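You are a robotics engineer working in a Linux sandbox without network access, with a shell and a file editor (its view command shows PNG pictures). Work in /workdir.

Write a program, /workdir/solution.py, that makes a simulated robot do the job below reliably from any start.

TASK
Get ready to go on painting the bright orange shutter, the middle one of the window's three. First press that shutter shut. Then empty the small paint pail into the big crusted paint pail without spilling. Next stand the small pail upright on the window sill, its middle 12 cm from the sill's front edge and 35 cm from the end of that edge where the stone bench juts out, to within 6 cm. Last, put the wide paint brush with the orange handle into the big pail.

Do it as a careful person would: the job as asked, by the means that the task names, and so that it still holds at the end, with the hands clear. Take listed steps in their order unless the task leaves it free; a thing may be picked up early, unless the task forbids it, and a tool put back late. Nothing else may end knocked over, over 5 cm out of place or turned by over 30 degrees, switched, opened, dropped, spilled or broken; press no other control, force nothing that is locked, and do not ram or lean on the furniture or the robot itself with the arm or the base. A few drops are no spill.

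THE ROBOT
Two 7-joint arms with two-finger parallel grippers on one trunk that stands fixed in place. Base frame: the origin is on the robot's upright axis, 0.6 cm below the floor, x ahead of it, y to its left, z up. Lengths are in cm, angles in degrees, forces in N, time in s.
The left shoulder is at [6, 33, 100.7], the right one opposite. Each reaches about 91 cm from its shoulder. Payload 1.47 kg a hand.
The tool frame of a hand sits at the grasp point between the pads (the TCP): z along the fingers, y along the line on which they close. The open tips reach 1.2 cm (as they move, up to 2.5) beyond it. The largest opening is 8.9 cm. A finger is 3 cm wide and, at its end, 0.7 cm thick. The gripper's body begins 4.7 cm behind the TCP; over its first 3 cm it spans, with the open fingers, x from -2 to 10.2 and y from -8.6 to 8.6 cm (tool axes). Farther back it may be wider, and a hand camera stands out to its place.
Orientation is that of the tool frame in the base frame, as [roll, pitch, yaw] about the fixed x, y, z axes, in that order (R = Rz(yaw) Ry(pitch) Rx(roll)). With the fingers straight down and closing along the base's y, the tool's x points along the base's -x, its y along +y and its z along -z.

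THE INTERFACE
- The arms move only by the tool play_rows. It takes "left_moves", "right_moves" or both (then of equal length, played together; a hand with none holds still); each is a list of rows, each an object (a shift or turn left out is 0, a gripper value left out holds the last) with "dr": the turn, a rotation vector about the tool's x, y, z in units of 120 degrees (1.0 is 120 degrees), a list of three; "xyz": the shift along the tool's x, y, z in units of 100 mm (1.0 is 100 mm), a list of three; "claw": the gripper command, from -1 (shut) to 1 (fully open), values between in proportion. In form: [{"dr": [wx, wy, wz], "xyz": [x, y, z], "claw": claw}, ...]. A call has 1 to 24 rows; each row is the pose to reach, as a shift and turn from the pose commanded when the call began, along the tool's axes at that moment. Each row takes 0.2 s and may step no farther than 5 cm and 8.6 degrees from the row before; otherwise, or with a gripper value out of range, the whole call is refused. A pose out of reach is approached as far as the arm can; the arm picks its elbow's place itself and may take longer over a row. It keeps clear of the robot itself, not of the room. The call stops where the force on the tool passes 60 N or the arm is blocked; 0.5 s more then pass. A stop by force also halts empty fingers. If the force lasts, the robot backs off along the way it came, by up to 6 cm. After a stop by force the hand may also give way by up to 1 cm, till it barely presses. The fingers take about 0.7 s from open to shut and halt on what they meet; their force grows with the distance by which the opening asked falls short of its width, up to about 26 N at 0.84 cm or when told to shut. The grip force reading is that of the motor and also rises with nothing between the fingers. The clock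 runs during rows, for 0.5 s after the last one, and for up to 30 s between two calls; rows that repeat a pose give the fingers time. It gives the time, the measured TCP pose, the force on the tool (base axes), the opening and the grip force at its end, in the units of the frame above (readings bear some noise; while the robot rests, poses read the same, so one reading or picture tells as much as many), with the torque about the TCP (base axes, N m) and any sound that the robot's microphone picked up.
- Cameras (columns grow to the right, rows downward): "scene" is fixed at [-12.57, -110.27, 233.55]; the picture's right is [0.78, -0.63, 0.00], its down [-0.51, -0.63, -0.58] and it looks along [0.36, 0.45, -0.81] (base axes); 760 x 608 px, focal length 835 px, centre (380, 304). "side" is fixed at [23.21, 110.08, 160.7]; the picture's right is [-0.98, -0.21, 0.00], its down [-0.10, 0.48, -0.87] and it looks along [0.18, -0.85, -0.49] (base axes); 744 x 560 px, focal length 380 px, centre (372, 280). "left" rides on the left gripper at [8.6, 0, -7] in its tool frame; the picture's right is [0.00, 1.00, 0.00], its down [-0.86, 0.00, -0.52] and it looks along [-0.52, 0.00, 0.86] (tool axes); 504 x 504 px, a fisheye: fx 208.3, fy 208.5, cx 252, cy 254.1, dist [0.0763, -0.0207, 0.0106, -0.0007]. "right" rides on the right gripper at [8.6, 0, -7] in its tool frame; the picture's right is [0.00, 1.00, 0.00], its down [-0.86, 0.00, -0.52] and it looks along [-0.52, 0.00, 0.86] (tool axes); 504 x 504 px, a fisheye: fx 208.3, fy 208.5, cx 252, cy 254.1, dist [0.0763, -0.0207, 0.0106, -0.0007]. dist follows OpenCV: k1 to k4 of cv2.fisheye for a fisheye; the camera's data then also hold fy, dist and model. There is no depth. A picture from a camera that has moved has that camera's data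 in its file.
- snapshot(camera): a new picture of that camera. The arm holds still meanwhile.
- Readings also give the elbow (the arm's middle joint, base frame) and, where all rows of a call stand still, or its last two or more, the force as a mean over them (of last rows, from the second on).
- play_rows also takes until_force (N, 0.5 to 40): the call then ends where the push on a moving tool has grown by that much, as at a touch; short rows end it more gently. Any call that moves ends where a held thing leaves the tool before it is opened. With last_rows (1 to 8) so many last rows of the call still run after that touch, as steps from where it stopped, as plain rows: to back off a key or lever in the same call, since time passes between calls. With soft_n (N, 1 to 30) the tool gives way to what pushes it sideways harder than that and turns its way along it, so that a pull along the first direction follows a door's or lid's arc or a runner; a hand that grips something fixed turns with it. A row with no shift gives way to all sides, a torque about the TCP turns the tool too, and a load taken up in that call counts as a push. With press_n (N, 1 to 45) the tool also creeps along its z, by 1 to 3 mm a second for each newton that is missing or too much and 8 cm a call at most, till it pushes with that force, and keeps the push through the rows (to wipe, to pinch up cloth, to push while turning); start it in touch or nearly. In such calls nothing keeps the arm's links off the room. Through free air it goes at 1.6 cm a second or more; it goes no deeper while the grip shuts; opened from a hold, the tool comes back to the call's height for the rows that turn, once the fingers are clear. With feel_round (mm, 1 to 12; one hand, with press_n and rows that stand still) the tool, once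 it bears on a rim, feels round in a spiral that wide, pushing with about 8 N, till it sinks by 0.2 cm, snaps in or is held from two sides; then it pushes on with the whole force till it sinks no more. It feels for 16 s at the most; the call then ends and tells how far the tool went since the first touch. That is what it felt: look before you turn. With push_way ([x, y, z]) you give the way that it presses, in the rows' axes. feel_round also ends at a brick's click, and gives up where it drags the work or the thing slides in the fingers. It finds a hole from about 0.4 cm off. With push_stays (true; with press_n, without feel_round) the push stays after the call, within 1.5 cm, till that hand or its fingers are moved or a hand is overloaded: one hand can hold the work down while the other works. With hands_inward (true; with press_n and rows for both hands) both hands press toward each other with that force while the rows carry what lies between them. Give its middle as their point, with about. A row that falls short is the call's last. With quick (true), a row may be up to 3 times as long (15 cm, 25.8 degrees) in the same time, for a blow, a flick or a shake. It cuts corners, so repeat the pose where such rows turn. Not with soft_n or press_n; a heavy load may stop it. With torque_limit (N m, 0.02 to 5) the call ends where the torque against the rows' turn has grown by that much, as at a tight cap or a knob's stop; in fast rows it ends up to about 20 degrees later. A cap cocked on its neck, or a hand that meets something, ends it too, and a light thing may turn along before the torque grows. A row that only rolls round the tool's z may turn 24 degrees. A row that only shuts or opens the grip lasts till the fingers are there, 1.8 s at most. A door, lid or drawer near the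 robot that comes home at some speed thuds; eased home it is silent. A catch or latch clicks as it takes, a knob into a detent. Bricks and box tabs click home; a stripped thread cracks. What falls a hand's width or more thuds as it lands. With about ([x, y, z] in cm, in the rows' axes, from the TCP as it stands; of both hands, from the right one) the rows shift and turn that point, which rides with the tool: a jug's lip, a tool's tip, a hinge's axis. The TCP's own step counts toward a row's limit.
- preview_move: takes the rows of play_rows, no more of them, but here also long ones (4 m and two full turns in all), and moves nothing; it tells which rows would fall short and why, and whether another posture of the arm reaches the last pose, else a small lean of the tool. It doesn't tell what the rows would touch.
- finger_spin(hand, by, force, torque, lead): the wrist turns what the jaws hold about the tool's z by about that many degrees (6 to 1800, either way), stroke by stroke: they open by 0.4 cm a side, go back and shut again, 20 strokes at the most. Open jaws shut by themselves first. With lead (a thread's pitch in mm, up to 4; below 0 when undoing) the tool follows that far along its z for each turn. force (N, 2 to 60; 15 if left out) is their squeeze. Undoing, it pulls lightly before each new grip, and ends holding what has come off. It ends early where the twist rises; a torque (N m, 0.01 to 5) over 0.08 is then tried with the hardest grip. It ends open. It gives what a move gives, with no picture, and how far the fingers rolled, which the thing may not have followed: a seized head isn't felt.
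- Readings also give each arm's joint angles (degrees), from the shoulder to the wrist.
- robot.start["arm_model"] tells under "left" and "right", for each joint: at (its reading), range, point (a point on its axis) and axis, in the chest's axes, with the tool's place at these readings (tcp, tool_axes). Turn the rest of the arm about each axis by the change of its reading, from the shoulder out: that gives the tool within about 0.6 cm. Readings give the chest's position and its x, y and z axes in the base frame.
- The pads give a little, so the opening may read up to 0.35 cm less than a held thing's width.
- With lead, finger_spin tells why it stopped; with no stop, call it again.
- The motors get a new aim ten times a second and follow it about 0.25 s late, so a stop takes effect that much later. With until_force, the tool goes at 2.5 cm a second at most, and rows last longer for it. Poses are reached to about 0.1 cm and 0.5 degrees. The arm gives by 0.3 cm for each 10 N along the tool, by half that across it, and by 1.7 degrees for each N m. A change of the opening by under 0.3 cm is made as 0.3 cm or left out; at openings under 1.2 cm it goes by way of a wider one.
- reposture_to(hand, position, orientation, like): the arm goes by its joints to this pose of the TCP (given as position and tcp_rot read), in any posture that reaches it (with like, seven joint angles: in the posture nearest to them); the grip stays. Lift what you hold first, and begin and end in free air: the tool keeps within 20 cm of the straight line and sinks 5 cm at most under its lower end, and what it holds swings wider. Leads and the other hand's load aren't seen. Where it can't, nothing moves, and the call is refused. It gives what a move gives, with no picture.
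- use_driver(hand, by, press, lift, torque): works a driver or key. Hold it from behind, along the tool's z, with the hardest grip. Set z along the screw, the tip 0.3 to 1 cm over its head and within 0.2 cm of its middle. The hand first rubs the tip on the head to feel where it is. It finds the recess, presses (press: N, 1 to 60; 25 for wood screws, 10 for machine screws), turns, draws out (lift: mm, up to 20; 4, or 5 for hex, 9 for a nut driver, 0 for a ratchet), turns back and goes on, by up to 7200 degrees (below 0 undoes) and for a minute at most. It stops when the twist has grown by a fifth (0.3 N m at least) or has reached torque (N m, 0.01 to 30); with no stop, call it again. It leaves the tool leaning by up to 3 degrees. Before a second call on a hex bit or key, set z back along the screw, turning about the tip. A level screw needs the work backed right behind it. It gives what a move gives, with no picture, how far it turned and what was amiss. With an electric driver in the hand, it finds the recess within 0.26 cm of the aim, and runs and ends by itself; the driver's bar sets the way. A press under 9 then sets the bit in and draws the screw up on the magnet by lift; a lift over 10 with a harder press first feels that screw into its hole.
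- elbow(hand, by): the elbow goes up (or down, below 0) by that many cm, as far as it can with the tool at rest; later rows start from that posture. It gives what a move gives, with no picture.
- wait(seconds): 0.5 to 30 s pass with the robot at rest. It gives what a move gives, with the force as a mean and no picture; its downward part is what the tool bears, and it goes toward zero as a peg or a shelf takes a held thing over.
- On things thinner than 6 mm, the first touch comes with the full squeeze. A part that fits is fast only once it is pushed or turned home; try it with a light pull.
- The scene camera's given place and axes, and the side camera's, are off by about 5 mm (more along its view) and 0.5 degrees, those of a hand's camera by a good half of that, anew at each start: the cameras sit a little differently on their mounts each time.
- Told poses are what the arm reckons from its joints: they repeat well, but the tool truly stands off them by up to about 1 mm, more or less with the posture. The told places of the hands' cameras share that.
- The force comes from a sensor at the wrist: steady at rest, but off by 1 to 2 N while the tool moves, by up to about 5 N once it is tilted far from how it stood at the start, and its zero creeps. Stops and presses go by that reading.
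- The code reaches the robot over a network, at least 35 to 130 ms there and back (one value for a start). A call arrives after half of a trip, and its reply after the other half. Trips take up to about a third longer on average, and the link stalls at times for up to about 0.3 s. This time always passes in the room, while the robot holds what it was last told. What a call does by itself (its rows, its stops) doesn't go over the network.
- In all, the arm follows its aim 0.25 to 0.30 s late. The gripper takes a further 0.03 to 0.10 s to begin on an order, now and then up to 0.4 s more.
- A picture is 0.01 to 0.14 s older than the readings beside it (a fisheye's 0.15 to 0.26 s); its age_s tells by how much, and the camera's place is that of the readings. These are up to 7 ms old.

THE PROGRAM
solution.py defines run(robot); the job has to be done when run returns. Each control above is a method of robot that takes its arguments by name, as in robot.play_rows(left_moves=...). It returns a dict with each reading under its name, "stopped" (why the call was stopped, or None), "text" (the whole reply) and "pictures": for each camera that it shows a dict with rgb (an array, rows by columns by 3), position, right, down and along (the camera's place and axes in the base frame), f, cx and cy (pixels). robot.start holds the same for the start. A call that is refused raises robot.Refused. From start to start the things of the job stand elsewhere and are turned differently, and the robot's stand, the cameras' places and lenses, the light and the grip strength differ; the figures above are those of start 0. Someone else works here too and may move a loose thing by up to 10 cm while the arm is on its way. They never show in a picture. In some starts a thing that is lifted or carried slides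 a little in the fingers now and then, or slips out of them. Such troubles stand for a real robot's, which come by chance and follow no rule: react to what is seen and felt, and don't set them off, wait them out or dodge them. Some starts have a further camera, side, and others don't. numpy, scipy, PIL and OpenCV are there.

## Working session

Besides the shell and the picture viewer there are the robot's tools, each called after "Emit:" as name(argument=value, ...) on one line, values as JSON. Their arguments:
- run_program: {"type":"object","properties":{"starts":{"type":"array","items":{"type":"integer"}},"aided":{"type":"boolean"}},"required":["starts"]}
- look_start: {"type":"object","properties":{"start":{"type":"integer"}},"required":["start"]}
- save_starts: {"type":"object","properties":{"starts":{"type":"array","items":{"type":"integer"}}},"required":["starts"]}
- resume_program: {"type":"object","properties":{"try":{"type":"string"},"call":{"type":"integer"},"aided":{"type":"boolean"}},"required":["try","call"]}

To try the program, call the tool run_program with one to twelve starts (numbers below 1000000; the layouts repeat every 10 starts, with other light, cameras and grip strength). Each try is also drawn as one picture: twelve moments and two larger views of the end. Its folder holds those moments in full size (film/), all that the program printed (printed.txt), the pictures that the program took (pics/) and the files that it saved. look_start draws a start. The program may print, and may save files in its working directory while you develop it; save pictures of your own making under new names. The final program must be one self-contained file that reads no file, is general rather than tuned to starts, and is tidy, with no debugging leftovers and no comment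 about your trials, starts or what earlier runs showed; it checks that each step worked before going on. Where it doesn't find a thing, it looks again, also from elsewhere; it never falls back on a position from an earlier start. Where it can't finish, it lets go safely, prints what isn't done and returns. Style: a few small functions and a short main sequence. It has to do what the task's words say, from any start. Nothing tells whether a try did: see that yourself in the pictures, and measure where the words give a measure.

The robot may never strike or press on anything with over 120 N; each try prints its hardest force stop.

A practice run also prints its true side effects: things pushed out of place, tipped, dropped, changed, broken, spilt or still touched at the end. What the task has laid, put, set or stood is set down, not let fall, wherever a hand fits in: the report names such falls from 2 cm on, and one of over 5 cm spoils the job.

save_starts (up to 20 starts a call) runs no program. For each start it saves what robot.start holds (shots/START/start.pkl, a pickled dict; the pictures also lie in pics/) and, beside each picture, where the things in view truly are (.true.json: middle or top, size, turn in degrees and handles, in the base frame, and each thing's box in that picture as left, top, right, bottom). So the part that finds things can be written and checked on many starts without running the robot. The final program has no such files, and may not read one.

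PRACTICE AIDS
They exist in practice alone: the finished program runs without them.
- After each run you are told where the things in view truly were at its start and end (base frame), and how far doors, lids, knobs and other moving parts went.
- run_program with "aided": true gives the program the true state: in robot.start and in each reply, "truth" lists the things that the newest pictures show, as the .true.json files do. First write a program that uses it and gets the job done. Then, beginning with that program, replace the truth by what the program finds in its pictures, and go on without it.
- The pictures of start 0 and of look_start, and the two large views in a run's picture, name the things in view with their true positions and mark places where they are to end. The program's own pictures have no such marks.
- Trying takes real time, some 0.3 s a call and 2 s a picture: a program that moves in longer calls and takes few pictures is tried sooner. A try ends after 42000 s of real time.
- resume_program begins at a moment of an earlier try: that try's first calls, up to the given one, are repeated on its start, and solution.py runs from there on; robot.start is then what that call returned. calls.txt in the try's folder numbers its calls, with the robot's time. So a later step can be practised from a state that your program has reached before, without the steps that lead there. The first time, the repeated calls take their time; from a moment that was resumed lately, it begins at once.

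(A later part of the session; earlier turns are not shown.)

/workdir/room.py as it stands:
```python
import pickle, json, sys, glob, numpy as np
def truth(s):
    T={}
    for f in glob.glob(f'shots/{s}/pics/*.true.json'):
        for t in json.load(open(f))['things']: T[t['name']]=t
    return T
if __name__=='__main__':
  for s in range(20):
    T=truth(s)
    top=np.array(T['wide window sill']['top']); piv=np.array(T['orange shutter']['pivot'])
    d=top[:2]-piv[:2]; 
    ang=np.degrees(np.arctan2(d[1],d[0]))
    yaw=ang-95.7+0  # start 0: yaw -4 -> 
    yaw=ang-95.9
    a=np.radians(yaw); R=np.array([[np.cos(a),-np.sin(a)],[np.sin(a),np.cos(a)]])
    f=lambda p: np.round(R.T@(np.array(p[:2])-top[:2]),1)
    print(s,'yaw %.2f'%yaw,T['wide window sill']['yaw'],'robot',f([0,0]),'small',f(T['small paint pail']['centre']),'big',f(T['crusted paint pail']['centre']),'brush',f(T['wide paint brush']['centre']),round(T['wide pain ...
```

```bash
cd /workdir && cat build.sh && cat dev/a_head.py dev/b_robot.py dev/c_view.py
```

```text
cd /workdir; cat dev/a_head.py dev/b_robot.py dev/c_view.py dev/d_find.py dev/e_steps.py dev/x_log.py > solution.py; python -m py_compile solution.py
"""Shut the orange shutter, empty the small pail into the big one, stand it on the sill, put the brush in."""
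import copy
from collections import namedtuple

import cv2
import numpy as np
from scipy import ndimage, optimize
from scipy.spatial.transform import Rotation

# Lengths are in cm, angles in degrees and forces in N. Once the sill is found, all places are in its
# frame: x from the front edge to the wall, y along the edge with 0 at the bench, z up from its top.
GOAL = np.array([12.0, -35.0])
SILL_DEPTH = 28.0
SHUTTER_WIDTH = 36.0
Pail = namedtuple('Pail', 'name radius height')
SMALL = Pail('small pail', 8.35, 12.55)
BIG = Pail('big pail', 12.85, 16.05)
BRUSH_SLOPE = 41
JAW_SPAN = 8.9
FINGER_OUTLINE = np.array([[x, y, z] for x in (-1.7, 1.7)
                           for y, z in ((-0.1, 2.4), (1.2, 2.4), (4.2, -3), (4.2, -4.7), (-0.1, -4.7))])
HAND_OUTLINE = np.array([[x, side * y, z] for x, y in ((-2, 7), (2, 7), (10.2, 2)) for side in (-1, 1)
                         for z in (-4.7, -8.5)] + [[0, -3.5, 2], [0, 3.5, 2]])


class Trouble(Exception):
    """A step cannot be finished."""


# ---------------------------------------------------------------- poses

def sin(degrees):
    return np.sin(np.radians(degrees))


def cos(degrees):
    return np.cos(np.radians(degrees))


def bearing(vector):
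    return np.degrees(np.arctan2(vector[1], vector[0]))


def shift(x=0.0, y=0.0, z=0.0):
    pose = np.eye(4)
    pose[:3, 3] = x, y, z
    return pose


def turn(axis, degrees):
    pose = np.eye(4)
    pose[:3, :3] = Rotation.from_euler(axis, degrees, degrees=True).as_matrix()
    return pose


def apply(pose, points):
    return np.asarray(points, float) @ pose[:3, :3].T + pose[:3, 3]


def rotvec(pose):
    return Rotation.from_matrix(pose[:3, :3]).as_rotvec(degrees=True)


def apart(a, b):
    """Distance and angle between two poses."""
    step = np.linalg.inv(a) @ b
    return np.linalg.norm(step[:3, 3]), np.linalg.norm(rotvec(step))


def facing(x, y, z, pitch=0.0, yaw=0.0):
    """The tool at a place, fingers down and swung forward by pitch, its camera on the far side."""
    return shift(x, y, z) @ turn('z', yaw) @ turn('y', -pitch) @ turn('x', 180)


def glide(start, end, cm=4.0, degrees=7.0, eased=False):
    """Poses from start to end, no more than cm and degrees apart."""
    distance, angle = apart(start, end)
    count = max(1, int(np.ceil((1.5 if eased else 1.0) * max(distance / cm, angle / degrees))))
    step, poses = np.linalg.inv(start) @ end, []
    for share in np.arange(1, count + 1) / count:
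        if eased:
            share = share * share * (3 - 2 * share)
        part = shift(*share * step[:3, 3])
        part[:3, :3] = Rotation.from_rotvec(share * rotvec(step), degrees=True).as_matrix()
        poses.append(start @ part)
    return poses


# ---------------------------------------------------------------- the robot

class Rig:
    """The robot, its newest readings, the working frame and where the things were last seen."""

    def __init__(self, robot):
        self.robot, self.reading, self.frame, self.seen = robot, robot.start, np.eye(4), {}
        self.left, self.right = Hand(self, 'left'), Hand(self, 'right')

    def call(self, control, **arguments):
        try:
            reply = getattr(self.robot, control)(**arguments)
        except self.robot.Refused as refusal:
            raise Trouble(f'{control} was refused: {refusal}') from refusal
        if 'left_position' in reply:
            self.reading = reply
        return reply


class Hand:
    """One arm. While it carries a thing, hold is the tool's pose in that thing's frame."""

    def __init__(self, rig, name):
        self.rig, self.name, self.hold, self.view, self.tare = rig, name, None, None, 0.0

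    def read(self, what):
        return np.array(self.rig.reading[f'{self.name}_{what}'], float)

    @property
    def pose(self):
        return np.linalg.inv(self.rig.frame) @ shift(*self.read('position')) @ turn('xyz', self.read('tcp_rot'))

    @property
    def shoulder(self):
        start = self.rig.robot.start
        place = np.add(start['chest position'], start['arm_model'][self.name]['point'][0])
        return apply(np.linalg.inv(self.rig.frame), place)[:2]

    @property
    def holding(self):
        return self.hold is not None and self.read('grip_width') > 0.25

    @property
    def held(self):
        return self.pose @ np.linalg.inv(self.hold)

    def at_height(self, z):
        return shift(z=z - self.pose[2, 3]) @ self.pose

    def rows(self, poses, opening=None):
        steps = np.linalg.inv(self.pose) @ np.array(poses)
        claw = {} if opening is None else {'claw': min(2 * opening / JAW_SPAN - 1, 1.0)}
        return {f'{self.name}_moves': [dict(xyz=list(step[:3, 3] / 10), dr=list(rotvec(step) / 120), **claw)
                                       for step in steps]}

    def reaches(self, *poses):
        """Whether the arm can pass through these poses from where it is."""
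        return f'{self.name} hand would fall short' not in self.rig.call('preview_move', **self.rows(poses))

    def play(self, poses, opening=None, **options):
        """Play the poses as rows; tell why they stopped early, if they did."""
        for first in range(0, len(poses), 24):
            part = poses[first:first + 24]
            stopped = self.rig.call('play_rows', **self.rows(part, opening), **options)['stopped']
            if stopped:
                return stopped
            distance, angle = apart(self.pose, part[-1])
            if distance > 0.9 or angle > 1.5:
                raise Trouble(f'the {self.name} hand falls short of a pose')
        return None

    def go(self, *poses, opening=None, **pace):
        """Move through the poses in free air."""
        path = [row for start, end in zip((self.pose, *poses), poses) for row in glide(start, end, **pace)]
        stopped = self.play(path, opening)
        if stopped:
            raise Trouble(f'the {self.name} hand was stopped: {stopped}')

    def meets(self, pose, force, cm=0.3):
        """Creep toward the pose, the last stretch in rows of cm; tell whether something stopped the tool."""
        path = glide(self.pose, pose, cm)
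        return bool(self.play(path[:-20:14] + path[-20:], until_force=force))

    def grip(self, opening):
        self.play([self.pose] * 2, opening)
        return self.read('grip_width')

    def release(self, opening):
        self.hold = None
        self.grip(opening)

    def load(self, seconds=0.6):
        """The weight that the hand bears, at rest."""
        self.rig.call('wait', seconds=seconds)
        return -self.read('mean force')[2] - self.tare

    def look(self, pose=None):
        """A view from the hand's camera, from here or from a pose, once the arm has settled."""
        if pose is not None and max(apart(self.pose, pose)) > 0.5:
            self.go(pose)
        self.rig.call('wait', seconds=0.5)
        finger = FINGER_OUTLINE + [0, self.read('grip_width') / 2, 0]
        picture = self.rig.call('snapshot', camera=self.name)['pictures'][self.name]
        self.view = View(picture, self.rig.frame).without(*apply(self.pose, [finger, finger * [1, -1, 1]]))
        return self.view


# ---------------------------------------------------------------- pictures

class View:
    """A picture with its camera, placed in the working frame. Colours are logarithms, so shade drops out."""

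    def __init__(self, picture, frame):
        self.picture = picture
        camera = np.eye(4)
        camera[:3] = np.column_stack([picture[key] for key in ('right', 'down', 'along', 'position')])
        self.to_camera = np.linalg.inv(camera) @ frame
        self.colour = np.log(cv2.GaussianBlur(np.float32(picture['rgb']), (0, 0), 0.7) + 12)
        self.clear = np.ones(self.colour.shape[:2], np.uint8)

    @property
    def position(self):
        return np.linalg.inv(self.to_camera)[:3, 3]

    def within(self, pose):
        """The same view, with places given in the frame of a pose."""
        view = copy.copy(self)
        view.to_camera = self.to_camera @ pose
        return view

    def without(self, *bodies):
        """The same view, blind where these bodies are. Each is given by its corners."""
        view = copy.copy(self)
        view.clear = self.clear.copy()
        for corners in bodies:
            outline = np.int32(np.column_stack(self.project(corners)[:2]))
            cv2.fillConvexPoly(view.clear, cv2.convexHull(outline), 0)
        return view

    def project(self, points):
        """Column and row of each point, and whether it lies in the lens's free field."""
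        lens = self.picture
        x, y, z = np.moveaxis(apply(self.to_camera, points), -1, 0)
        if lens.get('model') == 'fisheye':
            off_axis = np.hypot(x, y) + 1e-9
            angle = np.arctan2(off_axis, z)
            scale = angle * np.polyval([*lens['dist'][::-1], 1], angle ** 2) / off_axis
            in_field = (angle < 1.08) & (y * scale < 0.62)
        else:
            scale, in_field = 1 / np.maximum(z, 1), z > 1
        return lens['cx'] + lens['f'] * x * scale, lens['cy'] + lens.get('fy', lens['f']) * y * scale, in_field

    def sample(self, points):
        """The colour at each point, and whether it is seen."""
        *where, in_field = self.project(points)
        where = [np.float32(along).reshape(len(along), -1) for along in where]
        colour = cv2.remap(self.colour, *where, cv2.INTER_LINEAR, borderMode=cv2.BORDER_REPLICATE)
        clear = cv2.remap(self.clear, *where, cv2.INTER_NEAREST)
        return colour.reshape(points.shape), in_field & (clear.reshape(in_field.shape) > 0)


def grid(xs, ys, z=0.0):
    x, y = np.meshgrid(xs, ys, indexing='ij')
    return np.stack([x, y, np.full(x.shape, z)], -1)
```

```bash
cd /workdir && cat dev/d_find.py
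```

```text
def warmth(colour):
    return colour[..., 0] - colour[..., 2]


def edges(warm, light, cm):
    """Edge directions with strengths up to 1: signed for warmth, and at twice the angle, unsigned, for light."""
    def slope(image):
        slopes = [ndimage.gaussian_filter(image, max(0.2 / cm, 1), order=order) / cm for order in ((1, 0), (0, 1))]
        return np.array(slopes) / np.sqrt(slopes[0] ** 2 + slopes[1] ** 2 + 0.1 ** 2)

    x, y = slope(light)
    return np.dstack([*slope(warm), 0.7 * (x * x - y * y), 1.4 * x * y]).astype(np.float32)


def match(view, shape, size, height, xs, ys, headings=(0,)):
    """The place and heading on a level grid where an orange shape's outline fits best, and how well."""
    cm = xs[1] - xs[0]
    margin = int(size / cm) + 3
    padded = [along[0] + cm * np.arange(-margin, len(along) + margin) for along in (xs, ys)]
    colour, seen = view.sample(grid(*padded, height))
    found = edges(warmth(colour), colour[..., 1], cm) * ndimage.binary_erosion(seen, iterations=2)[..., None]
    patch, fits = grid(*[cm * np.arange(-margin, margin + 1)] * 2), []
    for heading in headings:
        inside = np.clip(shape(*np.moveaxis(apply(turn('z', -heading), patch), -1, 0)[:2]) / cm + 0.5, 0, 1)
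        wanted = edges(0.2 * inside, 0.2 * inside, cm)
        fits.append(cv2.matchTemplate(found, wanted, cv2.TM_CCORR) / (wanted ** 2).sum())
    k, i, j = np.unravel_index(np.argmax(fits), np.shape(fits))
    return xs[i], ys[j], headings[k], fits[k][i, j]


def around(middle, reach, step):
    return middle + np.arange(-reach, reach + step / 2, step)


# ---------------------------------------------------------------- finding things in pictures

def agreement(views, points):
    """How well the specks of two views fall on each other at a grid of points."""
    (a, seen_a), (b, seen_b) = (view.sample(points) for view in views)
    both = ndimage.binary_erosion(seen_a & seen_b, iterations=4)
    a, b = (ndimage.gaussian_filter(colour[..., 1], 1.3, order=(0, 2)) * both for colour in (a, b))
    alike = 2 * ndimage.gaussian_filter(a * b, 3) / (ndimage.gaussian_filter(a * a + b * b, 3) + 2e-5)
    return (np.maximum(alike, 0) ** 4).sum()


def find_level(views):
    """The height of the top that lies under views taken side by side."""
    x, y, z = np.mean([view.position for view in views], axis=0)

    def fit(height):
        points = grid(around(x + 10, 32, 0.5), around(y, 45, 0.5), height)
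        return sum(agreement(pair, points) for pair in zip(views, views[1:]))

    rough = max(np.arange(z - 70, z - 30, 0.5), key=fit)
    return max(around(rough, 0.5, 0.1), key=fit)


def find_pail(views, pail, last=None):
    """The middle of the pail's rim in the view that shows it best, or None. Where it last was, a part will do."""
    def rim(view, xs, ys):
        return match(view, lambda x, y: pail.radius - np.hypot(x, y), pail.radius, pail.height - 0.4, xs, ys)

    rough = [(*rim(view, around(view.position[0] + 15, 40, 0.4), around(view.position[1], 70, 0.4)), view)
             for view in views]
    x, y, _, fit, view = max(rough, key=lambda found: found[3])
    place = np.array(rim(view, around(x, 0.6, 0.15), around(y, 0.6, 0.15))[:2])
    stayed = last is not None and np.linalg.norm(place - last) < 2
    note(pail.name, fit)
    return place if fit > (0.35 if stayed else 0.58) else None


def big_pail_outline(place):
    return [apply(shift(*place, z) @ turn('z', angle), [radius, 0, 0]) for angle in range(0, 360, 20)
            for radius, z in ((0.8 * BIG.radius, 0), (BIG.radius + 0.5, BIG.height))]


def find_small_pail(view):
    """The big pail's bottom is as wide as the small one's rim, so that pail is left out."""
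    big = find_pail([view], BIG)
    return find_pail([view if big is None else view.without(big_pail_outline(big))], SMALL)


def find_pail_foot(views):
    """The spot on the sill where the big pail stands, or None."""
    level = shift(z=find_level(views))
    big = find_pail([view.within(level) for view in views], BIG)
    return None if big is None else level @ shift(*big)


def rise(view, points, tint):
    """For each row of points, how much of it steps up in a tint from the rows before to the rows after."""
    colour, seen = view.sample(points)
    step = 5 * ndimage.gaussian_filter(colour @ tint, (2, 1), order=(1, 0), mode='nearest')
    step /= np.hypot(1, ndimage.maximum_filter1d(abs(step), 9, axis=0))
    return np.maximum((step * ndimage.minimum_filter1d(seen, 5, axis=0)).mean(axis=1), 0)


def best_edge(views, poses, points, tint):
    """Of the rows of points, laid out from each pose, the clearest edge: how clear, and the pose at its start."""
    fits = np.mean([[rise(view, apply(pose, points), tint) ** 0.5 for pose in poses] for view in views], axis=0) ** 2
    k, row = np.unravel_index(fits.argmax(), fits.shape)
    return fits.max(), poses[k] @ shift(*points[row, 0])


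def find_sill(views):
    """The sill's frame, or None. Its top is redder than what lies beyond its front edge and the bench's edge."""
    foot = find_pail_foot(views)
    if foot is None:
        return None
    views = [view.within(foot).without(big_pail_outline((0, 0))) for view in views]
    before_pail = grid(np.arange(BIG.radius - SILL_DEPTH - 3, -1, 0.25), np.arange(-45, 75))
    front, edge = best_edge(views, [turn('z', yaw) for yaw in around(0, 14, 0.25)], before_pail, [12, -10, 0])
    beyond_pail = grid(np.arange(0, -22, -0.5), np.arange(65, 165, 0.25)).swapaxes(0, 1)
    bench, corner = best_edge(views, [edge], beyond_pail, [8, -5, 0])
    note('sill', front, bench)
    return foot @ corner if front > 0.22 and bench > 0.35 else None


def brush_shape(x, y):
    """How deep a point lies in the brush's handle or in its bristles, which point along x."""
    half_width = np.interp(x, [-10.1, -9.3, -6.3, -0.3, 2.5, 3.5], [0.3, 1.0, 1.27, 1.0, 1.15, 2.8])
    return np.minimum(half_width - abs(y), np.maximum(7.8 - abs(x + 2.3), 2.7 - abs(x - 11.3)))


def brush_patch(view, brush, middle, half_length, half_width):
    """The colours of a patch on the brush, along it by across it."""
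    return view.sample(apply(brush, grid(around(middle, half_length, 0.3), around(0, half_width, 0.3), 1.3)))[0]


def find_brush(view):
    """The pose of the brush wherever it lies on the sill, or None. Its bristles are warmer than its ferrule."""
    outline = view, brush_shape, 15, 1.3
    x, y, heading, fit = match(*outline, np.arange(-3, SILL_DEPTH - 5, 0.3), around(view.position[1], 30, 0.3),
                               range(-180, 180, 4))
    x, y, heading, _ = match(*outline, around(x, 0.6, 0.15), around(y, 0.6, 0.15), around(heading, 3, 1))
    brush = shift(x, y) @ turn('z', heading)
    bristles, ferrule = (warmth(brush_patch(view, brush, middle, 1.2, 2.4)).mean() for middle in (10.5, 7))
    note('brush', fit, bristles - ferrule)
    return brush if fit > 0.52 and bristles - ferrule > 0.25 else None


def brush_drift(brush, before, after):
    """How far from its place in an earlier view the brush's head is found in a later one."""
    head, wider = warmth(brush_patch(before, brush, 9, 6, 3.6)), warmth(brush_patch(after, brush, 9, 12, 9.6))
    likeness = cv2.matchTemplate(wider, head, cv2.TM_CCOEFF_NORMED)
    best = np.unravel_index(likeness.argmax(), likeness.shape)
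    return 0.3 * np.linalg.norm(np.subtract(best, np.array(likeness.shape) // 2))


def shows_handle(view, brush):
    """Whether a light bar is seen about where a brush in this pose has its handle."""
    light = brush_patch(view, brush, -2.5, 4.5, 7)[..., 1]
    note('handle', np.median(light[:, 6:-6] - np.maximum(light[:, :-12], light[:, 12:]), axis=0).max())
    return np.median(light[:, 6:-6] - np.maximum(light[:, :-12], light[:, 12:]), axis=0).max() > 0.25


def find_shutter(view, end):
    """Where the most orange shutter short of y = end is hinged and how far it stands open, or None."""
    hinges, angles = np.arange(end - 120, end - SHUTTER_WIDTH), np.arange(-2, 40.0)
    hinge, angle, face, out = np.meshgrid(hinges, angles, around(SILL_DEPTH + 0.5, 3, 0.6),
                                          np.linspace(0.5, SHUTTER_WIDTH - 0.5, 18), indexing='ij')

    def strip(before, height):
        colour, seen = view.sample(np.stack([face - out * sin(angle) - before, hinge + out * cos(angle),
                                             np.full(out.shape, height)], -1))
        return np.where(seen, warmth(colour), np.nan).mean(-1)

    foot = strip(0, 0.9) - strip(0.5, 0)
    best = np.unravel_index(np.argmax(np.nan_to_num(foot + strip(0, 4), nan=-9)), foot.shape)
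    note('shutter', foot[best], hinges[best[0]], angles[best[1]], face[best][0])
    return (hinges[best[0]], angles[best[1]]) if foot[best] > 0.1 else None
```

```bash
cd /workdir && cat dev/e_steps.py; cat dev/x_log.py
```

```text
# ---------------------------------------------------------------- looking for things

def seek(hand, name, find, outlooks):
    """Look from one pose after another till the thing is found."""
    for pose in filter(hand.reaches, outlooks):
        place = find(hand.look(pose))
        if place is not None:
            hand.rig.seen[name] = place
            return place
    raise Trouble(f'the {name} is not to be seen')


def along_sill(hand):
    return [facing(3, hand.shoulder[1] + aside, 38, 22) for aside in (-12, 16, -36)]


def seek_frame(hand, find, x, z):
    """Look from a row of poses, and from another if need be, and work in the frame found there."""
    for row in ((50, 30, 10), (0, 20, 40, 58)):
        views = [hand.look(pose) for pose in filter(hand.reaches, [facing(x, y, z, 15) for y in row])]
        frame = find(views) if len(views) > 1 else None
        if frame is not None:
            hand.rig.frame = hand.rig.frame @ frame
            return
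    raise Trouble('the sill is not to be seen')


def seek_small_pail(hand):
    close = []
    if SMALL.name in hand.rig.seen:
        x, y = hand.rig.seen[SMALL.name]
        close = [facing(x - 8, y + aside, height, 15) for aside, height in ((0, 30), (-10, 36), (10, 36))]
    return seek(hand, SMALL.name, find_small_pail, close + along_sill(hand))


def seek_big_pail(hand, outlooks):
    last = hand.rig.seen.get(BIG.name)
    return seek(hand, BIG.name, lambda view: find_pail([view], BIG, last), outlooks)


def watch_big_pail(rig):
    """The right hand looks at it from the side, out of the left one's way."""
    x, y = rig.seen[BIG.name]
    return seek_big_pail(rig.right, [facing(x - 10, y - 30, 38, 40, 55), facing(x - 6, y - 38, 44, 45, 70),
                                     facing(x - 14, y - 30, 30, 50, 40)])


def seek_shutter(hand):
    seen = hand.rig.seen
    middle = seen['shutter'][0] + SHUTTER_WIDTH / 2 if 'shutter' in seen else hand.shoulder[1] - 30
    return seek(hand, 'shutter', lambda view: find_shutter(view, seen[BIG.name][1] - 20),
                [facing(0, middle + aside, 36, 42) for aside in (0, -15, 15, -30)])


def seek_brush(hand):
    seen = hand.rig.seen
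    first = seen['brush'][1, 3] if 'brush' in seen else seen['shutter'][0] + SHUTTER_WIDTH / 2
    along = [first, *np.arange(seen[BIG.name][1] - 22, seen['shutter'][0] - 10, -20)]
    return seek(hand, 'brush', find_brush, [facing(5, y, 28, 22) for y in along])


def unfold_arms(rig):
    """Bring both elbows up and turn the cameras toward the wall, which leaves the wrists room to turn."""
    rig.right.go(shift(18 - rig.right.pose[0, 3]) @ rig.right.pose)
    for hand, place, pitch, swing in ((rig.left, [31, 33, 116], 10, 0), (rig.right, [20, -58, 116], 20, -70)):
        orientation = Rotation.from_matrix(facing(*place, pitch)[:3, :3]).as_euler('xyz', degrees=True)
        rig.call('reposture_to', hand=hand.name, position=place, orientation=list(orientation),
                 like=[swing, -40, 0, 120, 0, 90, swing])


def survey(rig):
    """Find the sill, first from close to the robot and then from right above it, and the pails on it."""
    rig.frame, rig.seen = np.eye(4), {}
    unfold_arms(rig)
    rig.left.grip(0)
    seek_frame(rig.left, find_pail_foot, 33, 116)
    seek_frame(rig.left, find_sill, -10, 37)
    seek_big_pail(rig.left, along_sill(rig.left))
    seek_small_pail(rig.left)


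# ---------------------------------------------------------------- the shutter

def shut_shutter(rig):
    hand = rig.right
    seek_shutter(hand)
    hinge, angle = seek_shutter(hand)
    lever = 22.0
    before = facing(SILL_DEPTH - 10 - lever * sin(angle) / cos(angle), hinge + lever, 38, 70)
    hand.go(before, opening=0)
    home = any(hand.meets(facing(SILL_DEPTH + 0.5, hinge + lever, 38, 70), force, cm=0.25)
               and hand.pose[0, 3] > SILL_DEPTH - 4.5 for force in (12, 25, 40))
    hand.go(before, opening=JAW_SPAN)
    if not home or seek_shutter(hand)[1] > 3:
        raise Trouble('the shutter still stands ajar')


# ---------------------------------------------------------------- the small pail

def pail_hold(lean):
    """The tool's pose on the pail's sloping wall, from the rim's middle with x toward the lip."""
    on_wall = shift(-7.7, 0, -0.65) @ turn('y', -15) @ turn('z', -90)
    return on_wall @ facing(-1.4 * sin(lean), 0, 0, lean) @ shift(z=2.15)


def clearance(pose, big):
    """How far a hand in this pose keeps from the wall and from the big pail."""
    x, y, z = apply(pose, HAND_OUTLINE).T
    from_pail = np.maximum(np.hypot(x - big[0], y - big[1]) - BIG.radius, z - BIG.height)
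    return min(from_pail.min(), SILL_DEPTH - x.max())


def first_free(hand, poses):
    """The first of these poses in which the hand has room and that it reaches with some to spare."""
    big = hand.rig.seen[BIG.name]
    for pose in sorted(poses, key=lambda pose: -min(clearance(pose, big), 2.5)):
        if clearance(pose, big) > 0.5 and hand.reaches(pose @ shift(z=-10), pose, shift(-1, 0, -1) @ pose):
            return pose
    raise Trouble(f'there is no room for the {hand.name} hand')


def rim_pose(hand, place, hold):
    """A free pose for the hand on the small pail as it stands at a place."""
    return first_free(hand, [shift(*place, SMALL.height) @ turn('z', heading) @ hold
                             for heading in (75, 60, 90, 45, 105, 30, 120, 15, 135, 0, -15)])


def wrist_lean(hand, big):
    """The farther off the big pail, the more the hand leans back toward its shoulder."""
    return np.clip(1.7 * (np.linalg.norm(big - hand.shoulder) - 58), 0, 40)


def take_pail(rig):
    hand = rig.left
    place = seek_small_pail(hand)
    hold = pail_hold(wrist_lean(hand, watch_big_pail(rig)))
    pose = rim_pose(hand, place, hold)
    hand.go(pose @ shift(z=-10), opening=4.6)
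    hand.tare += hand.load()
    closer = find_pail([hand.look()], SMALL, place)
    if closer is None or np.linalg.norm(closer - place) > 1.2:
        raise Trouble('the small pail is no longer where it was seen')
    if hand.meets(shift(*closer - place) @ pose, 4) or not 0.4 < hand.grip(0) < 2.2:
        raise Trouble("the fingers missed the small pail's rim")
    hand.hold = hold
    hand.go(shift(z=1.5) @ hand.pose, cm=0.6, eased=True)
    hand.look()
    if hand.load() < 0.4 or not hand.holding:
        raise Trouble('the small pail did not come up')


def pouring(big, tilt, hold):
    """The hand's pose with the small pail tilted about its lip over the big pail."""
    lean = np.degrees(np.arcsin(-hold[1, 2]))
    ahead = np.interp(tilt, [0, 25, 50, 90], [12, 4, 1, 0])
    height = BIG.height + max(3.5, (SMALL.height + 1) * cos(tilt) - 1.2 * sin(tilt) + 3.5)
    lip = shift(min(big[0] - 1.5, 11), big[1], height) @ turn('z', 90 - max(lean, 6)) @ shift(ahead)
    return lip @ turn('y', tilt) @ shift(-7.7) @ hold


def tilt_of(pose):
    return np.degrees(np.arccos(np.clip(pose[2, 2], -1, 1)))


def tilt_pail(hand, tilt, pace):
    """Tilt the small pail over the big one, by so many degrees a row."""
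    now = tilt_of(hand.held)
    tilts = np.linspace(now, tilt, int(abs(tilt - now) / pace) + 2)[1:]
    hand.go(*[pouring(hand.rig.seen[BIG.name], between, hand.hold) for between in tilts])


def empty_pail(rig):
    hand = rig.left
    take_pail(rig)
    hand.go(hand.at_height(pouring(rig.seen[BIG.name], 0, hand.hold)[2, 3]), cm=2.5, eased=True)
    for _ in range(2):
        hand.go(pouring(watch_big_pail(rig), 0, hand.hold), cm=2, degrees=4, eased=True)
    hand.look()
    tilt_pail(hand, 120, 1.25)
    hand.load(3)
    tilt_pail(hand, 0, 5)
    if hand.load() > 2.6:
        raise Trouble('the small pail still weighs too much to be empty')


def set_pail_down(hand, place):
    if tilt_of(hand.held) > 3:
        tilt_pail(hand, 0, 3)
    pose = rim_pose(hand, place, hand.hold)
    height = max(hand.pose[2, 3], pose[2, 3])
    hand.go(shift(z=height - pose[2, 3]) @ pose, shift(z=min(height - pose[2, 3], 4.5)) @ pose, cm=3, eased=True)
    if not hand.meets(shift(z=-2) @ pose, max(hand.load(), 0) + 2):
        raise Trouble('the small pail did not meet the sill')
    hand.release(4.6)
    hand.rig.seen[SMALL.name] = place
    hand.go(hand.pose @ shift(z=-10), cm=2)


def stand_pail(rig):
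    hand = rig.left
    if not hand.holding:
        take_pail(rig)
        hand.go(shift(z=BIG.height + 3) @ hand.pose)
    watch_big_pail(rig)
    set_pail_down(hand, GOAL)
    if np.linalg.norm(seek_small_pail(hand) - GOAL) > 3:
        raise Trouble('the small pail stands off its place')


# ---------------------------------------------------------------- the brush

def brush_hold(pitch):
    """The tool's pose on the handle's neck, from the sill under the brush with x toward the bristles."""
    return facing(np.interp(pitch, [0, 40, 62], [-1.4, -0.1, 1.0]), 0, 0.2, pitch) @ shift(1.5, 0, -2.35)


def leaning(big, raised=0.0):
    """The brush's pose as it leans in the big pail, its handle toward the right arm."""
    return shift(*big, 0.3 + raised) @ turn('z', 50) @ shift(6.8) @ turn('y', BRUSH_SLOPE) @ shift(-14.3)


def take_brush(hand):
    brush = seek_brush(hand)
    first_view = hand.view
    flattest = np.interp(np.linalg.norm(brush[:2, 3] - hand.shoulder), [30, 62], [40, 62])
    pose = first_free(hand, [brush @ brush_hold(flattest - less) for less in (0, 12, 24, 36)])
    for back, height in ((4, 8), (0, 2.8)):
        hand.go(shift(z=height) @ pose @ shift(z=-back), opening=5.5)
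        if brush_drift(brush, first_view, hand.look()) > 1.2:
            raise Trouble('the brush is no longer where it was seen')
    if not hand.meets(shift(z=-2) @ pose, 3):
        raise Trouble('the fingers did not meet the sill beside the handle')
    hand.go(shift(z=0.15) @ hand.pose)
    if not 1.6 < hand.grip(0) < 3.2:
        raise Trouble("the fingers missed the brush's handle")
    hand.hold = np.linalg.inv(brush) @ pose
    hand.go(shift(z=4) @ hand.pose, cm=1.5)
    hand.look()


def put_brush(rig):
    hand = rig.right
    big = watch_big_pail(rig)
    take_brush(hand)
    hand.go(shift(8, hand.held[1, 3], 30) @ turn('z', bearing(hand.held[:2, 0])) @ turn('y', BRUSH_SLOPE) @ hand.hold)
    big = seek_big_pail(hand, [shift(0, aside) @ leaning(big, raised) @ hand.hold
                               for aside, raised in ((0, 20), (-12, 25), (8, 25))])
    hand.go(leaning(big, 20) @ hand.hold)
    if hand.meets(leaning(big, 11) @ hand.hold, 2.5, cm=0.35):
        raise Trouble('the brush met something on its way into the pail')
    closer = find_pail([hand.look()], BIG, big)
    if closer is None or np.linalg.norm(closer - big) > 2:
        raise Trouble('the big pail is no longer where it was seen')
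    hand.meets(leaning(big, -1.5) @ hand.hold, 1.5)
    if apart(hand.held, leaning(big))[0] > 3:
        raise Trouble('the brush met something on its way into the pail')
    hand.release(4.2)
    hand.go(hand.pose @ shift(1, 0, -6), cm=1.5)
    hand.go(shift(z=14) @ hand.pose)
    hand.grip(JAW_SPAN)
    if not shows_handle(hand.look(), leaning(big, -1.5)):
        raise Trouble('the brush is not to be seen in the big pail')


def lay_brush_down(hand):
    pose = hand.rig.seen['brush'] @ hand.hold
    hand.go(hand.at_height(32), shift(z=30) @ pose, shift(z=6) @ pose)
    hand.meets(shift(z=-2) @ pose, 3)
    hand.release(5.5)


# ---------------------------------------------------------------- the job

def free_hands(rig):
    """Put back what the hands hold, open them and lift them clear."""
    if rig.left.holding:
        set_pail_down(rig.left, rig.seen[SMALL.name])
    if rig.right.holding:
        lay_brush_down(rig.right)
    for hand in (rig.left, rig.right):
        hand.release(max(hand.read('grip_width'), 4.6))
        if hand.pose[2, 3] < 26:
            hand.go(hand.pose @ shift(z=-5), cm=2)
            hand.go(hand.at_height(30))


def succeeds(step, rig, attempts=4):
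    for _ in range(attempts):
        try:
            step(rig)
            return True
        except Trouble as trouble:
            print(f'{step.__name__}: {trouble}')
            free_hands(rig)
    return False


def run(robot):
    rig = Rig(robot)
    to_do = [(survey, 'find the sill and the pails'), (shut_shutter, 'shut the orange shutter'),
             (empty_pail, 'empty the small pail'), (stand_pail, 'stand the small pail in its place'),
             (put_brush, 'put the brush into the big pail')]
    try:
        while to_do and succeeds(to_do[0][0], rig):
            to_do.pop(0)
    except Trouble as trouble:
        print(f'The hands cannot be cleared: {trouble}')
    print('Not done: ' + ', '.join(words for _, words in to_do) if to_do else 'All done.')


import pickle, inspect, builtins
np.set_printoptions(suppress=True)
TRUTH={}; LOG=[]; _out=[]; LAST=['left']; RIG=[]; REL={}
def trace(*a): _out.append(' '.join(str(x) for x in a))
def print(*a): trace('!!',*a); builtins.print(*a)
def note(*a): trace('      note',*[round(float(x),2) if not isinstance(x,str) else x for x in a])
def caller():
    f=inspect.currentframe().f_back.f_back; n=[]
    while f:
        if f.f_globals is globals() and f.f_code.co_name not in ('call','look','seek','<lambda>','<listcomp>','run','play','go','succeeds','<module>'): n.append(f.f_code.co_name)
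        f=f.f_back
    return '/'.join(n[::-1])
def loc(F,p): return apply(np.linalg.inv(F),p)
_call=Rig.call
def call(self,control,**a):
    RIG[:]=[self]
    r=_call(self,control,**a)
    for t in r.get('truth') or []:
        o=TRUTH.get(t['name']); H={'small paint pail':self.left,'wide paint brush':self.right}.get(t['name'])
        if H is not None and H.hold is not None:
            rel=loc(self.frame@H.pose,t['centre']); old=REL.get(H.name)
            if old is None: REL[H.name]=rel; trace('      held',t['name'],rel.round(1))
            elif np.linalg.norm(rel-old)>1.15: print('slid',caller(),t['name'],(rel-old).round(1),t.get('tilt')); REL[H.name]=rel
        else:
            if H is not None: REL.pop(H.name,None)
            if o and 'centre' in t and t['name'] in ('small paint pail','crusted paint pail','wide paint brush','water spray bottle') and np.linalg.norm(np.subtract(o['centre'],t['centre']))>1.0: (trace if 'release' in caller() else print)('moved',caller(),t['name'],loc(self.frame,o['centre']).round(1),'->',loc(self.frame,t['centre']).round(1),t.get('tilt'),o.get('yaw'),t.get('yaw'))
        TRUTH[t['name']]=t
    if control=='snapshot':
        LOG.append((caller(),{c:dict(p) for c,p in r['pictures'].items()},dict(TRUTH),{**{k:v for k,v in self.reading.items() if k not in('pictures','text','truth','arm_model')},'frame':self.frame,'seen':dict(self.seen),'hold':getattr(self,a['camera']).hold}))
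        trace('      look',len(LOG)-1)
    if control=='preview_move' and 'short' in r['text']: trace('   preview',caller(),r['text'][:200])
    if control in('play_rows','reposture_to') or control=='wait' and a['seconds']>0.5:
        h=a.get('hand') or ('left' if 'left_moves' in a else 'right' if 'right_moves' in a else LAST[0]); LAST[0]=h; H=getattr(self,h)
        trace(f"{r['time']:6.1f} {caller()} {h[0]}",np.round(H.pose[:3,3],1).tolist(),'F',r.get(h+'_mean force',r[h+'_ft_force']),'w',r[h+'_grip_width'],'q',np.round(r[h+'_joint angles']).astype(int).tolist(),(r['stopped'] or '')[:90],[l for l in r['text'].split('\n') if 'short' in l or 'sound' in l] or '')
    return r
Rig.call=call
_seek=seek
def seek(hand,name,find,outlooks):
    p=_seek(hand,name,find,outlooks); F=hand.rig.frame
    t=TRUTH.get({'small pail':'small paint pail','big pail':'crusted paint pail','brush':'wide paint brush'}.get(name))
    if t:
        e=(p[:2,3] if name=='brush' else p)-loc(F,t['centre'])[:2]
        (print if np.linalg.norm(e)>1.5 else trace)('      seen',name,'err',e.round(1))
    return p
_survey=survey
def survey(rig):
    _survey(rig)
    if 'wide window sill' in TRUTH:
        top=np.array(TRUTH['wide window sill']['top']); piv=np.array(TRUTH['orange shutter']['pivot'])
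        D=np.linalg.inv(shift(*top)@turn('z',bearing(top-piv)-96.1)@shift(-13.5,32))@rig.frame
        print('frame err',D[:3,3].round(1),round(bearing(D[:2,0]),1))
_run=run
def run(robot):
    for t in robot.start.get('truth') or []: TRUTH[t['name']]=t
    try: _run(robot)
    finally:
        open('trace.txt','w').write('\n'.join(_out)); pickle.dump((LOG,{}),open('log.pkl','wb'))
```

View /workdir/start0/pics/000_scene.png

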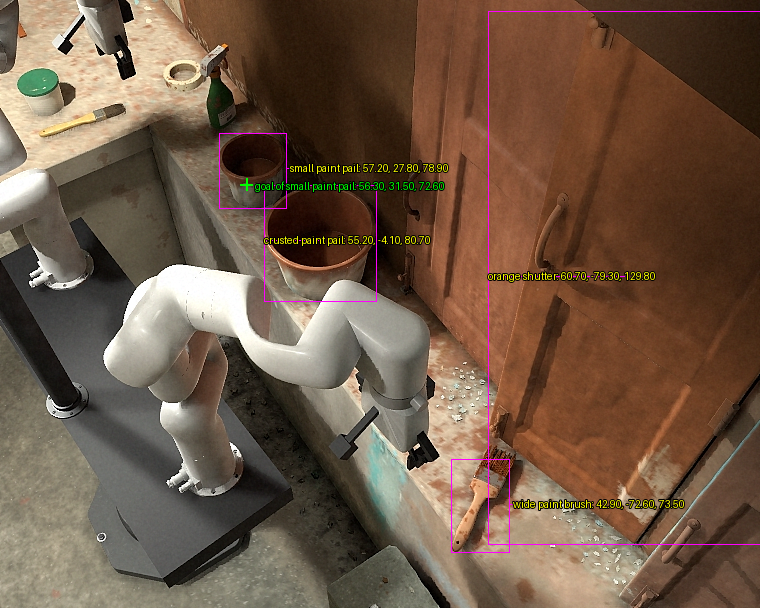

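```bash
cd /workdir && ls && ls runs 2>/dev/null | tail -15; ls -d */ | head -30
```

```text
__pycache__
build.sh
dev
dv.py
kin.py
mont.py
old
pics
room.py
runs
shots
showlog.py
simarm.py
solution.py
start0
summ.sh
t1.py
t2.py
t3.py
t4.py
t5.py
t6.py
tab.py
v
v1.py
v10.py
v11.py
v12.py
v13.py
v14.py
v15.py
v16.py
v17.py
v2.py
v3.py
v4.py
v5.py
v6.py
v7.py
v8.py
v9.py
vt.py
012_start44
012_start46
012_start48
013_start4
013_start41
013_start50
013_start51
013_start52
013_start53
013_start54
013_start55
013_start56
013_start57
013_start58
013_start59
__pycache__/
dev/
old/
pics/
runs/
shots/
start0/
v/
```

```bash
cd /workdir && cat dv.py | head -60; ls shots | head -40; cat tab.py; python tab.py 2>&1 | head -40
```

```text
import pickle, json, glob, numpy as np, cv2
from PIL import Image
from room import truth
for f in ('a_head','c_view','d_find'): exec(open(f'/workdir/dev/{f}.py').read())
def trueframe(s):
    T=truth(s%10); top=np.array(T['wide window sill']['top']); piv=np.array(T['orange shutter']['pivot'])
    d=top-piv; yaw=np.degrees(np.arctan2(d[1],d[0]))-96.1
    return shift(*top)@turn('z',yaw)@shift(-13.5,32),yaw
def log(run):
    return pickle.load(open(f'/workdir/runs/{run}/log.pkl','rb'))
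def rgb(c,seen=None,gain=1):
    im=np.clip((np.exp(c)-12)*gain,0,255).astype(np.uint8)
    return im if seen is None else im*seen[...,None]
def pointing(x, y, z, pitch=0.0, yaw=0.0): return shift(x, y, z) @ turn('z', yaw) @ turn('y', 180 - pitch)
def tool(r,h,F): return np.linalg.inv(F)@shift(*r[h+'_position'])@turn('xyz',r[h+'_tcp_rot'])
FINGER=np.array([[x,y,z] for x in (-1.8,1.8) for y,z in ((-0.2,2.5),(1.3,2.5),(1.6,-0.5),(5,-3),(5,-5),(-0.2,-5))])
def mkview(e,F):
    (h,p),=e[1].items(); r=e[3]
    if h not in('left','right'): return View(p,F)
    T=tool(r,h,F); w=r[h+'_grip_width']/2
    return View(p,F).without(*[apply(T,(FINGER_OUTLINE+[0,w,0])*[1,s,1]) for s in(-1,1)])
def runs(pat='0*'):
    import os
    for f in sorted(glob.glob(f'/workdir/runs/{pat}/log.pkl')):
        n=f.split('/')[-2]
        if int(n[:3])<7: continue
        L,s=log(n); T=L[-1][2]
        if T and 'wide window sill' not in T: continue
        if T:
            top=np.array(T['wide window sill']['top']); piv=np.array(T['orange shutter']['pivot'])
            F=shift(*top)@turn('z',trueframe(int(n.split('start')[1]))[1])@shift(-13.5,32)
        else: F=L[-1][3]['frame']
        yield n,L,s,F
def tile(ims,cols,out='v/m.png'):
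    h=max(i.shape[0] for i in ims)+2; w=max(i.shape[1] for i in ims)+2
    W=np.zeros((-(-len(ims)//cols)*h,cols*w,3),np.uint8)
    for k,i in enumerate(ims): W[k//cols*h:k//cols*h+i.shape[0],k%cols*w:k%cols*w+i.shape[1]]=i if i.ndim==3 else i[...,None]
    Image.fromarray(W).save(out)
def grey(a,lo,hi): return np.uint8(np.clip((a-lo)/(hi-lo),0,1)*255)
NOTES=[]
def note(*a): NOTES.append(tuple(round(float(x),2) if not isinstance(x,str) else x for x in a))
def notes():
    n=NOTES[:]; NOTES.clear(); return n
0
1
10
11
12
13
14
15
16
17
18
19
2
3
4
5
6
7
8
9
import pickle, json, sys, glob, numpy as np
for s in sorted(int(x.split('/')[1]) for x in glob.glob('shots/*')):
    d=pickle.load(open(f'shots/{s}/start.pkl','rb'))
    T={}
    for c in d['pictures']:
        for t in json.load(open(f'shots/{s}/pics/000_{c}.true.json'))['things']: T[t['name']]=t
    print(s,'L',d['left_position'],d['left_tcp_rot'],'R',d['right_position'],d['right_tcp_rot'], d['chest position'])
    for c in ('scene','side'):
        if c in d['pictures']:
            p=d['pictures'][c]; print('    ',c,p['position'],p['along'],p['f'],p['rgb'].shape)
    for n,t in T.items():
        print('    ',{k:v for k,v in t.items() if k not in('box','moves','axis','shut_open')})
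0 L [32.69, 32.98, 122.94] [180.0, 0.0, -180.0] R [23.93, -68.84, 122.93] [-179.9, 0.0, -179.9] [-0.01, -0.0, 100.7]
     scene [ -12.57 -110.27  233.55] [ 0.3639  0.4532 -0.8137] 835.2 (608, 760, 3)
     side [ 23.21 110.08 160.7 ] [ 0.1833 -0.8539 -0.4871] 380.0 (560, 744, 3)
     {'name': 'orange shutter', 'centre': [60.7, -79.3, 129.8], 'handles': [[53.7, -65.0, 140.1]], 'pivot': [62.0, -97.6, 120.6], 'now': 13.0}
     {'name': 'small paint pail', 'centre': [57.2, 27.8, 78.9], 'size': [16.7, 16.7, 12.5], 'yaw': 40.0, 'tilt': 0, 'foot_top_z': [72.6, 85.2]}
     {'name': 'crusted paint pail', 'centre': [55.2, -4.1, 80.7], 'size': [25.7, 25.7, 16.0], 'yaw': 85.0, 'tilt': 0, 'foot_top_z': [72.6, 88.7]}
     {'name': 'wide window sill', 'top': [58.0, 34.4, 72.6], 'size': [52.0, 23.0], 'yaw': -94.0}
     {'name': 'wide paint brush', 'centre': [42.9, -72.6, 73.5], 'size': [19.8, 6.2, 1.7], 'yaw': 24.0, 'tilt': 0, 'foot_top_z': [72.6, 74.3]}
1 L [32.68, 32.98, 122.89] [179.8, -0.2, 179.9] R [31.94, -63.44, 122.96] [180.0, -0.1, -179.8] [0.02, 0.0, 100.7]
     scene [  25.04 -102.12  189.85] [ 0.3593  0.6295 -0.6889] 559.2 (608, 760, 3)
     side [ 60.78 129.06 141.87] [-0.0364 -0.9284 -0.3698] 401.1 (560, 744, 3)
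     {'name': 'orange shutter', 'centre': [82.2, -65.8, 130.2], 'handles': [[73.5, -52.4, 140.5]], 'pivot': [85.6, -83.8, 121.0], 'now': 13.0}
     {'name': 'small paint pail', 'centre': [66.7, 41.8, 79.3], 'size': [16.7, 16.7, 12.5], 'yaw': 65.0, 'tilt': 0, 'foot_top_z': [73.0, 85.5]}
     {'name': 'crusted paint pail', 'centre': [68.9, 6.2, 81.0], 'size': [25.7, 25.7, 16.0], 'yaw': -79.0, 'tilt': 0, 'foot_top_z': [73.0, 89.0]}
     {'name': 'wide window sill', 'top': [65.8, 46.8, 73.0], 'size': [52.0, 23.0], 'yaw': -88.0}
     {'name': 'wide paint brush', 'centre': [63.6, -61.3, 73.8], 'size': [19.8, 6.2, 1.7], 'yaw': 30.0, 'tilt': 0, 'foot_top_z': [72.9, 74.7]}
2 L [32.7, 33.02, 122.97] [180.0, 0.0, -179.9] R [24.91, -68.3, 122.94] [-179.9, 0.0, 180.0] [0.0, 0.0, 100.7]
     scene [  10.79 -134.18  215.35] [ 0.2541  0.6307 -0.7332] 832.6 (608, 760, 3)
     side [ 40.49 118.06 151.17] [-0.001  -0.898  -0.4401] 384.2 (560, 744, 3)
     {'name': 'orange shutter', 'centre': [67.3, -74.2, 128.9], 'handles': [[58.6, -60.9, 139.1]], 'pivot': [70.7, -92.3, 119.6], 'now': 13.0}
     {'name': 'small paint pail', 'centre': [57.0, 25.0, 77.9], 'size': [16.7, 16.7, 12.5], 'yaw': 81.0, 'tilt': 0, 'foot_top_z': [71.6, 84.2]}
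     {'name': 'crusted paint pail', 'centre': [51.5, -4.6, 79.7], 'size': [25.7, 25.7, 16.0], 'yaw': -87.0, 'tilt': 0, 'foot_top_z': [71.6, 87.7]}
     {'name': 'wide window sill', 'top': [50.7, 38.3, 71.6], 'size': [52.0, 23.0], 'yaw': -87.0}
     {'name': 'wide paint brush', 'centre': [48.7, -69.8, 72.5], 'size': [19.8, 6.2, 1.7], 'yaw': 31.0, 'tilt': 0, 'foot_top_z': [71.6, 73.4]}
3 L [32.74, 33.07, 122.95] [-180.0, -0.1, -179.7] R [32.71, -33.0, 122.98] [180.0, 0.1, 179.9] [0.02, -0.0, 100.71]
     scene [-45.46 -48.5  199.9 ] [ 0.7203  0.1764 -0.6708] 615.5 (608, 760, 3)
     side [ 19.76 106.09 161.22] [ 0.2005 -0.8433 -0.4987] 377.3 (560, 744, 3)
     {'name': 'orange shutter', 'centre': [59.4, -81.9, 128.5], 'handles': [[52.2, -67.6, 138.8]], 'pivot': [60.9, -100.2, 119.3], 'now': 13.0}
     {'name': 'small paint pail', 'centre': [58.7, 20.3, 77.6], 'size': [16.7, 16.7, 12.5], 'yaw': 155.0, 'tilt': 0, 'foot_top_z': [71.3, 83.8]}
     {'name': 'crusted paint pail', 'centre': [50.7, -15.4, 79.3], 'size': [25.7, 25.7, 16.0], 'yaw': -12.0, 'tilt': 0, 'foot_top_z': [71.3, 87.4]}
     {'name': 'wide window sill', 'top': [55.3, 31.8, 71.3], 'size': [52.0, 23.0], 'yaw': -94.0}
     {'name': 'wide paint brush', 'centre': [41.5, -75.4, 72.1], 'size': [19.8, 6.2, 1.7], 'yaw': 24.0, 'tilt': 0, 'foot_top_z': [71.3, 73.0]}
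     {'name': 'dull red shutter', 'centre': [66.3, -39.9, 128.4], 'handles': [[62.5, -25.3, 106.3]], 'pivot': [63.4, -62.3, 119.3], 'now': 0.0}
4 L [32.72, 33.06, 123.01] [180.0, 0.2, -179.9] R [32.68, -33.05, 122.99] [-180.0, 0.1, 179.9] [0.0, -0.01, 100.69]
     scene [ -1.83  -0.79 150.7 ] [ 0.7081 -0.0669 -0.7029] 341.5 (608, 760, 3)
     {'name': 'orange shutter', 'centre': [46.6, -55.3, 128.3], 'handles': [[40.0, -40.8, 138.5]], 'pivot': [47.2, -73.6, 119.0], 'now': 13.0}
     {'name': 'small paint pail', 'centre': [45.3, 45.1, 77.3], 'size': [16.7, 16.7, 12.5], 'yaw': 93.0, 'tilt': 0, 'foot_top_z': [71.0, 83.6]}
     {'name': 'crusted paint pail', 'centre': [41.4, 9.2, 79.1], 'size': [25.7, 25.7, 16.0], 'yaw': 30.0, 'tilt': 0, 'foot_top_z': [71.0, 87.1]}
     {'name': 'wide window sill', 'top': [47.4, 58.4, 71.0], 'size': [52.0, 23.0], 'yaw': -96.0}
     {'name': 'wide paint brush', 'centre': [28.9, -48.0, 71.9], 'size': [19.8, 6.2, 1.7], 'yaw': 22.0, 'tilt': 0, 'foot_top_z': [71.0, 72.8]}
```

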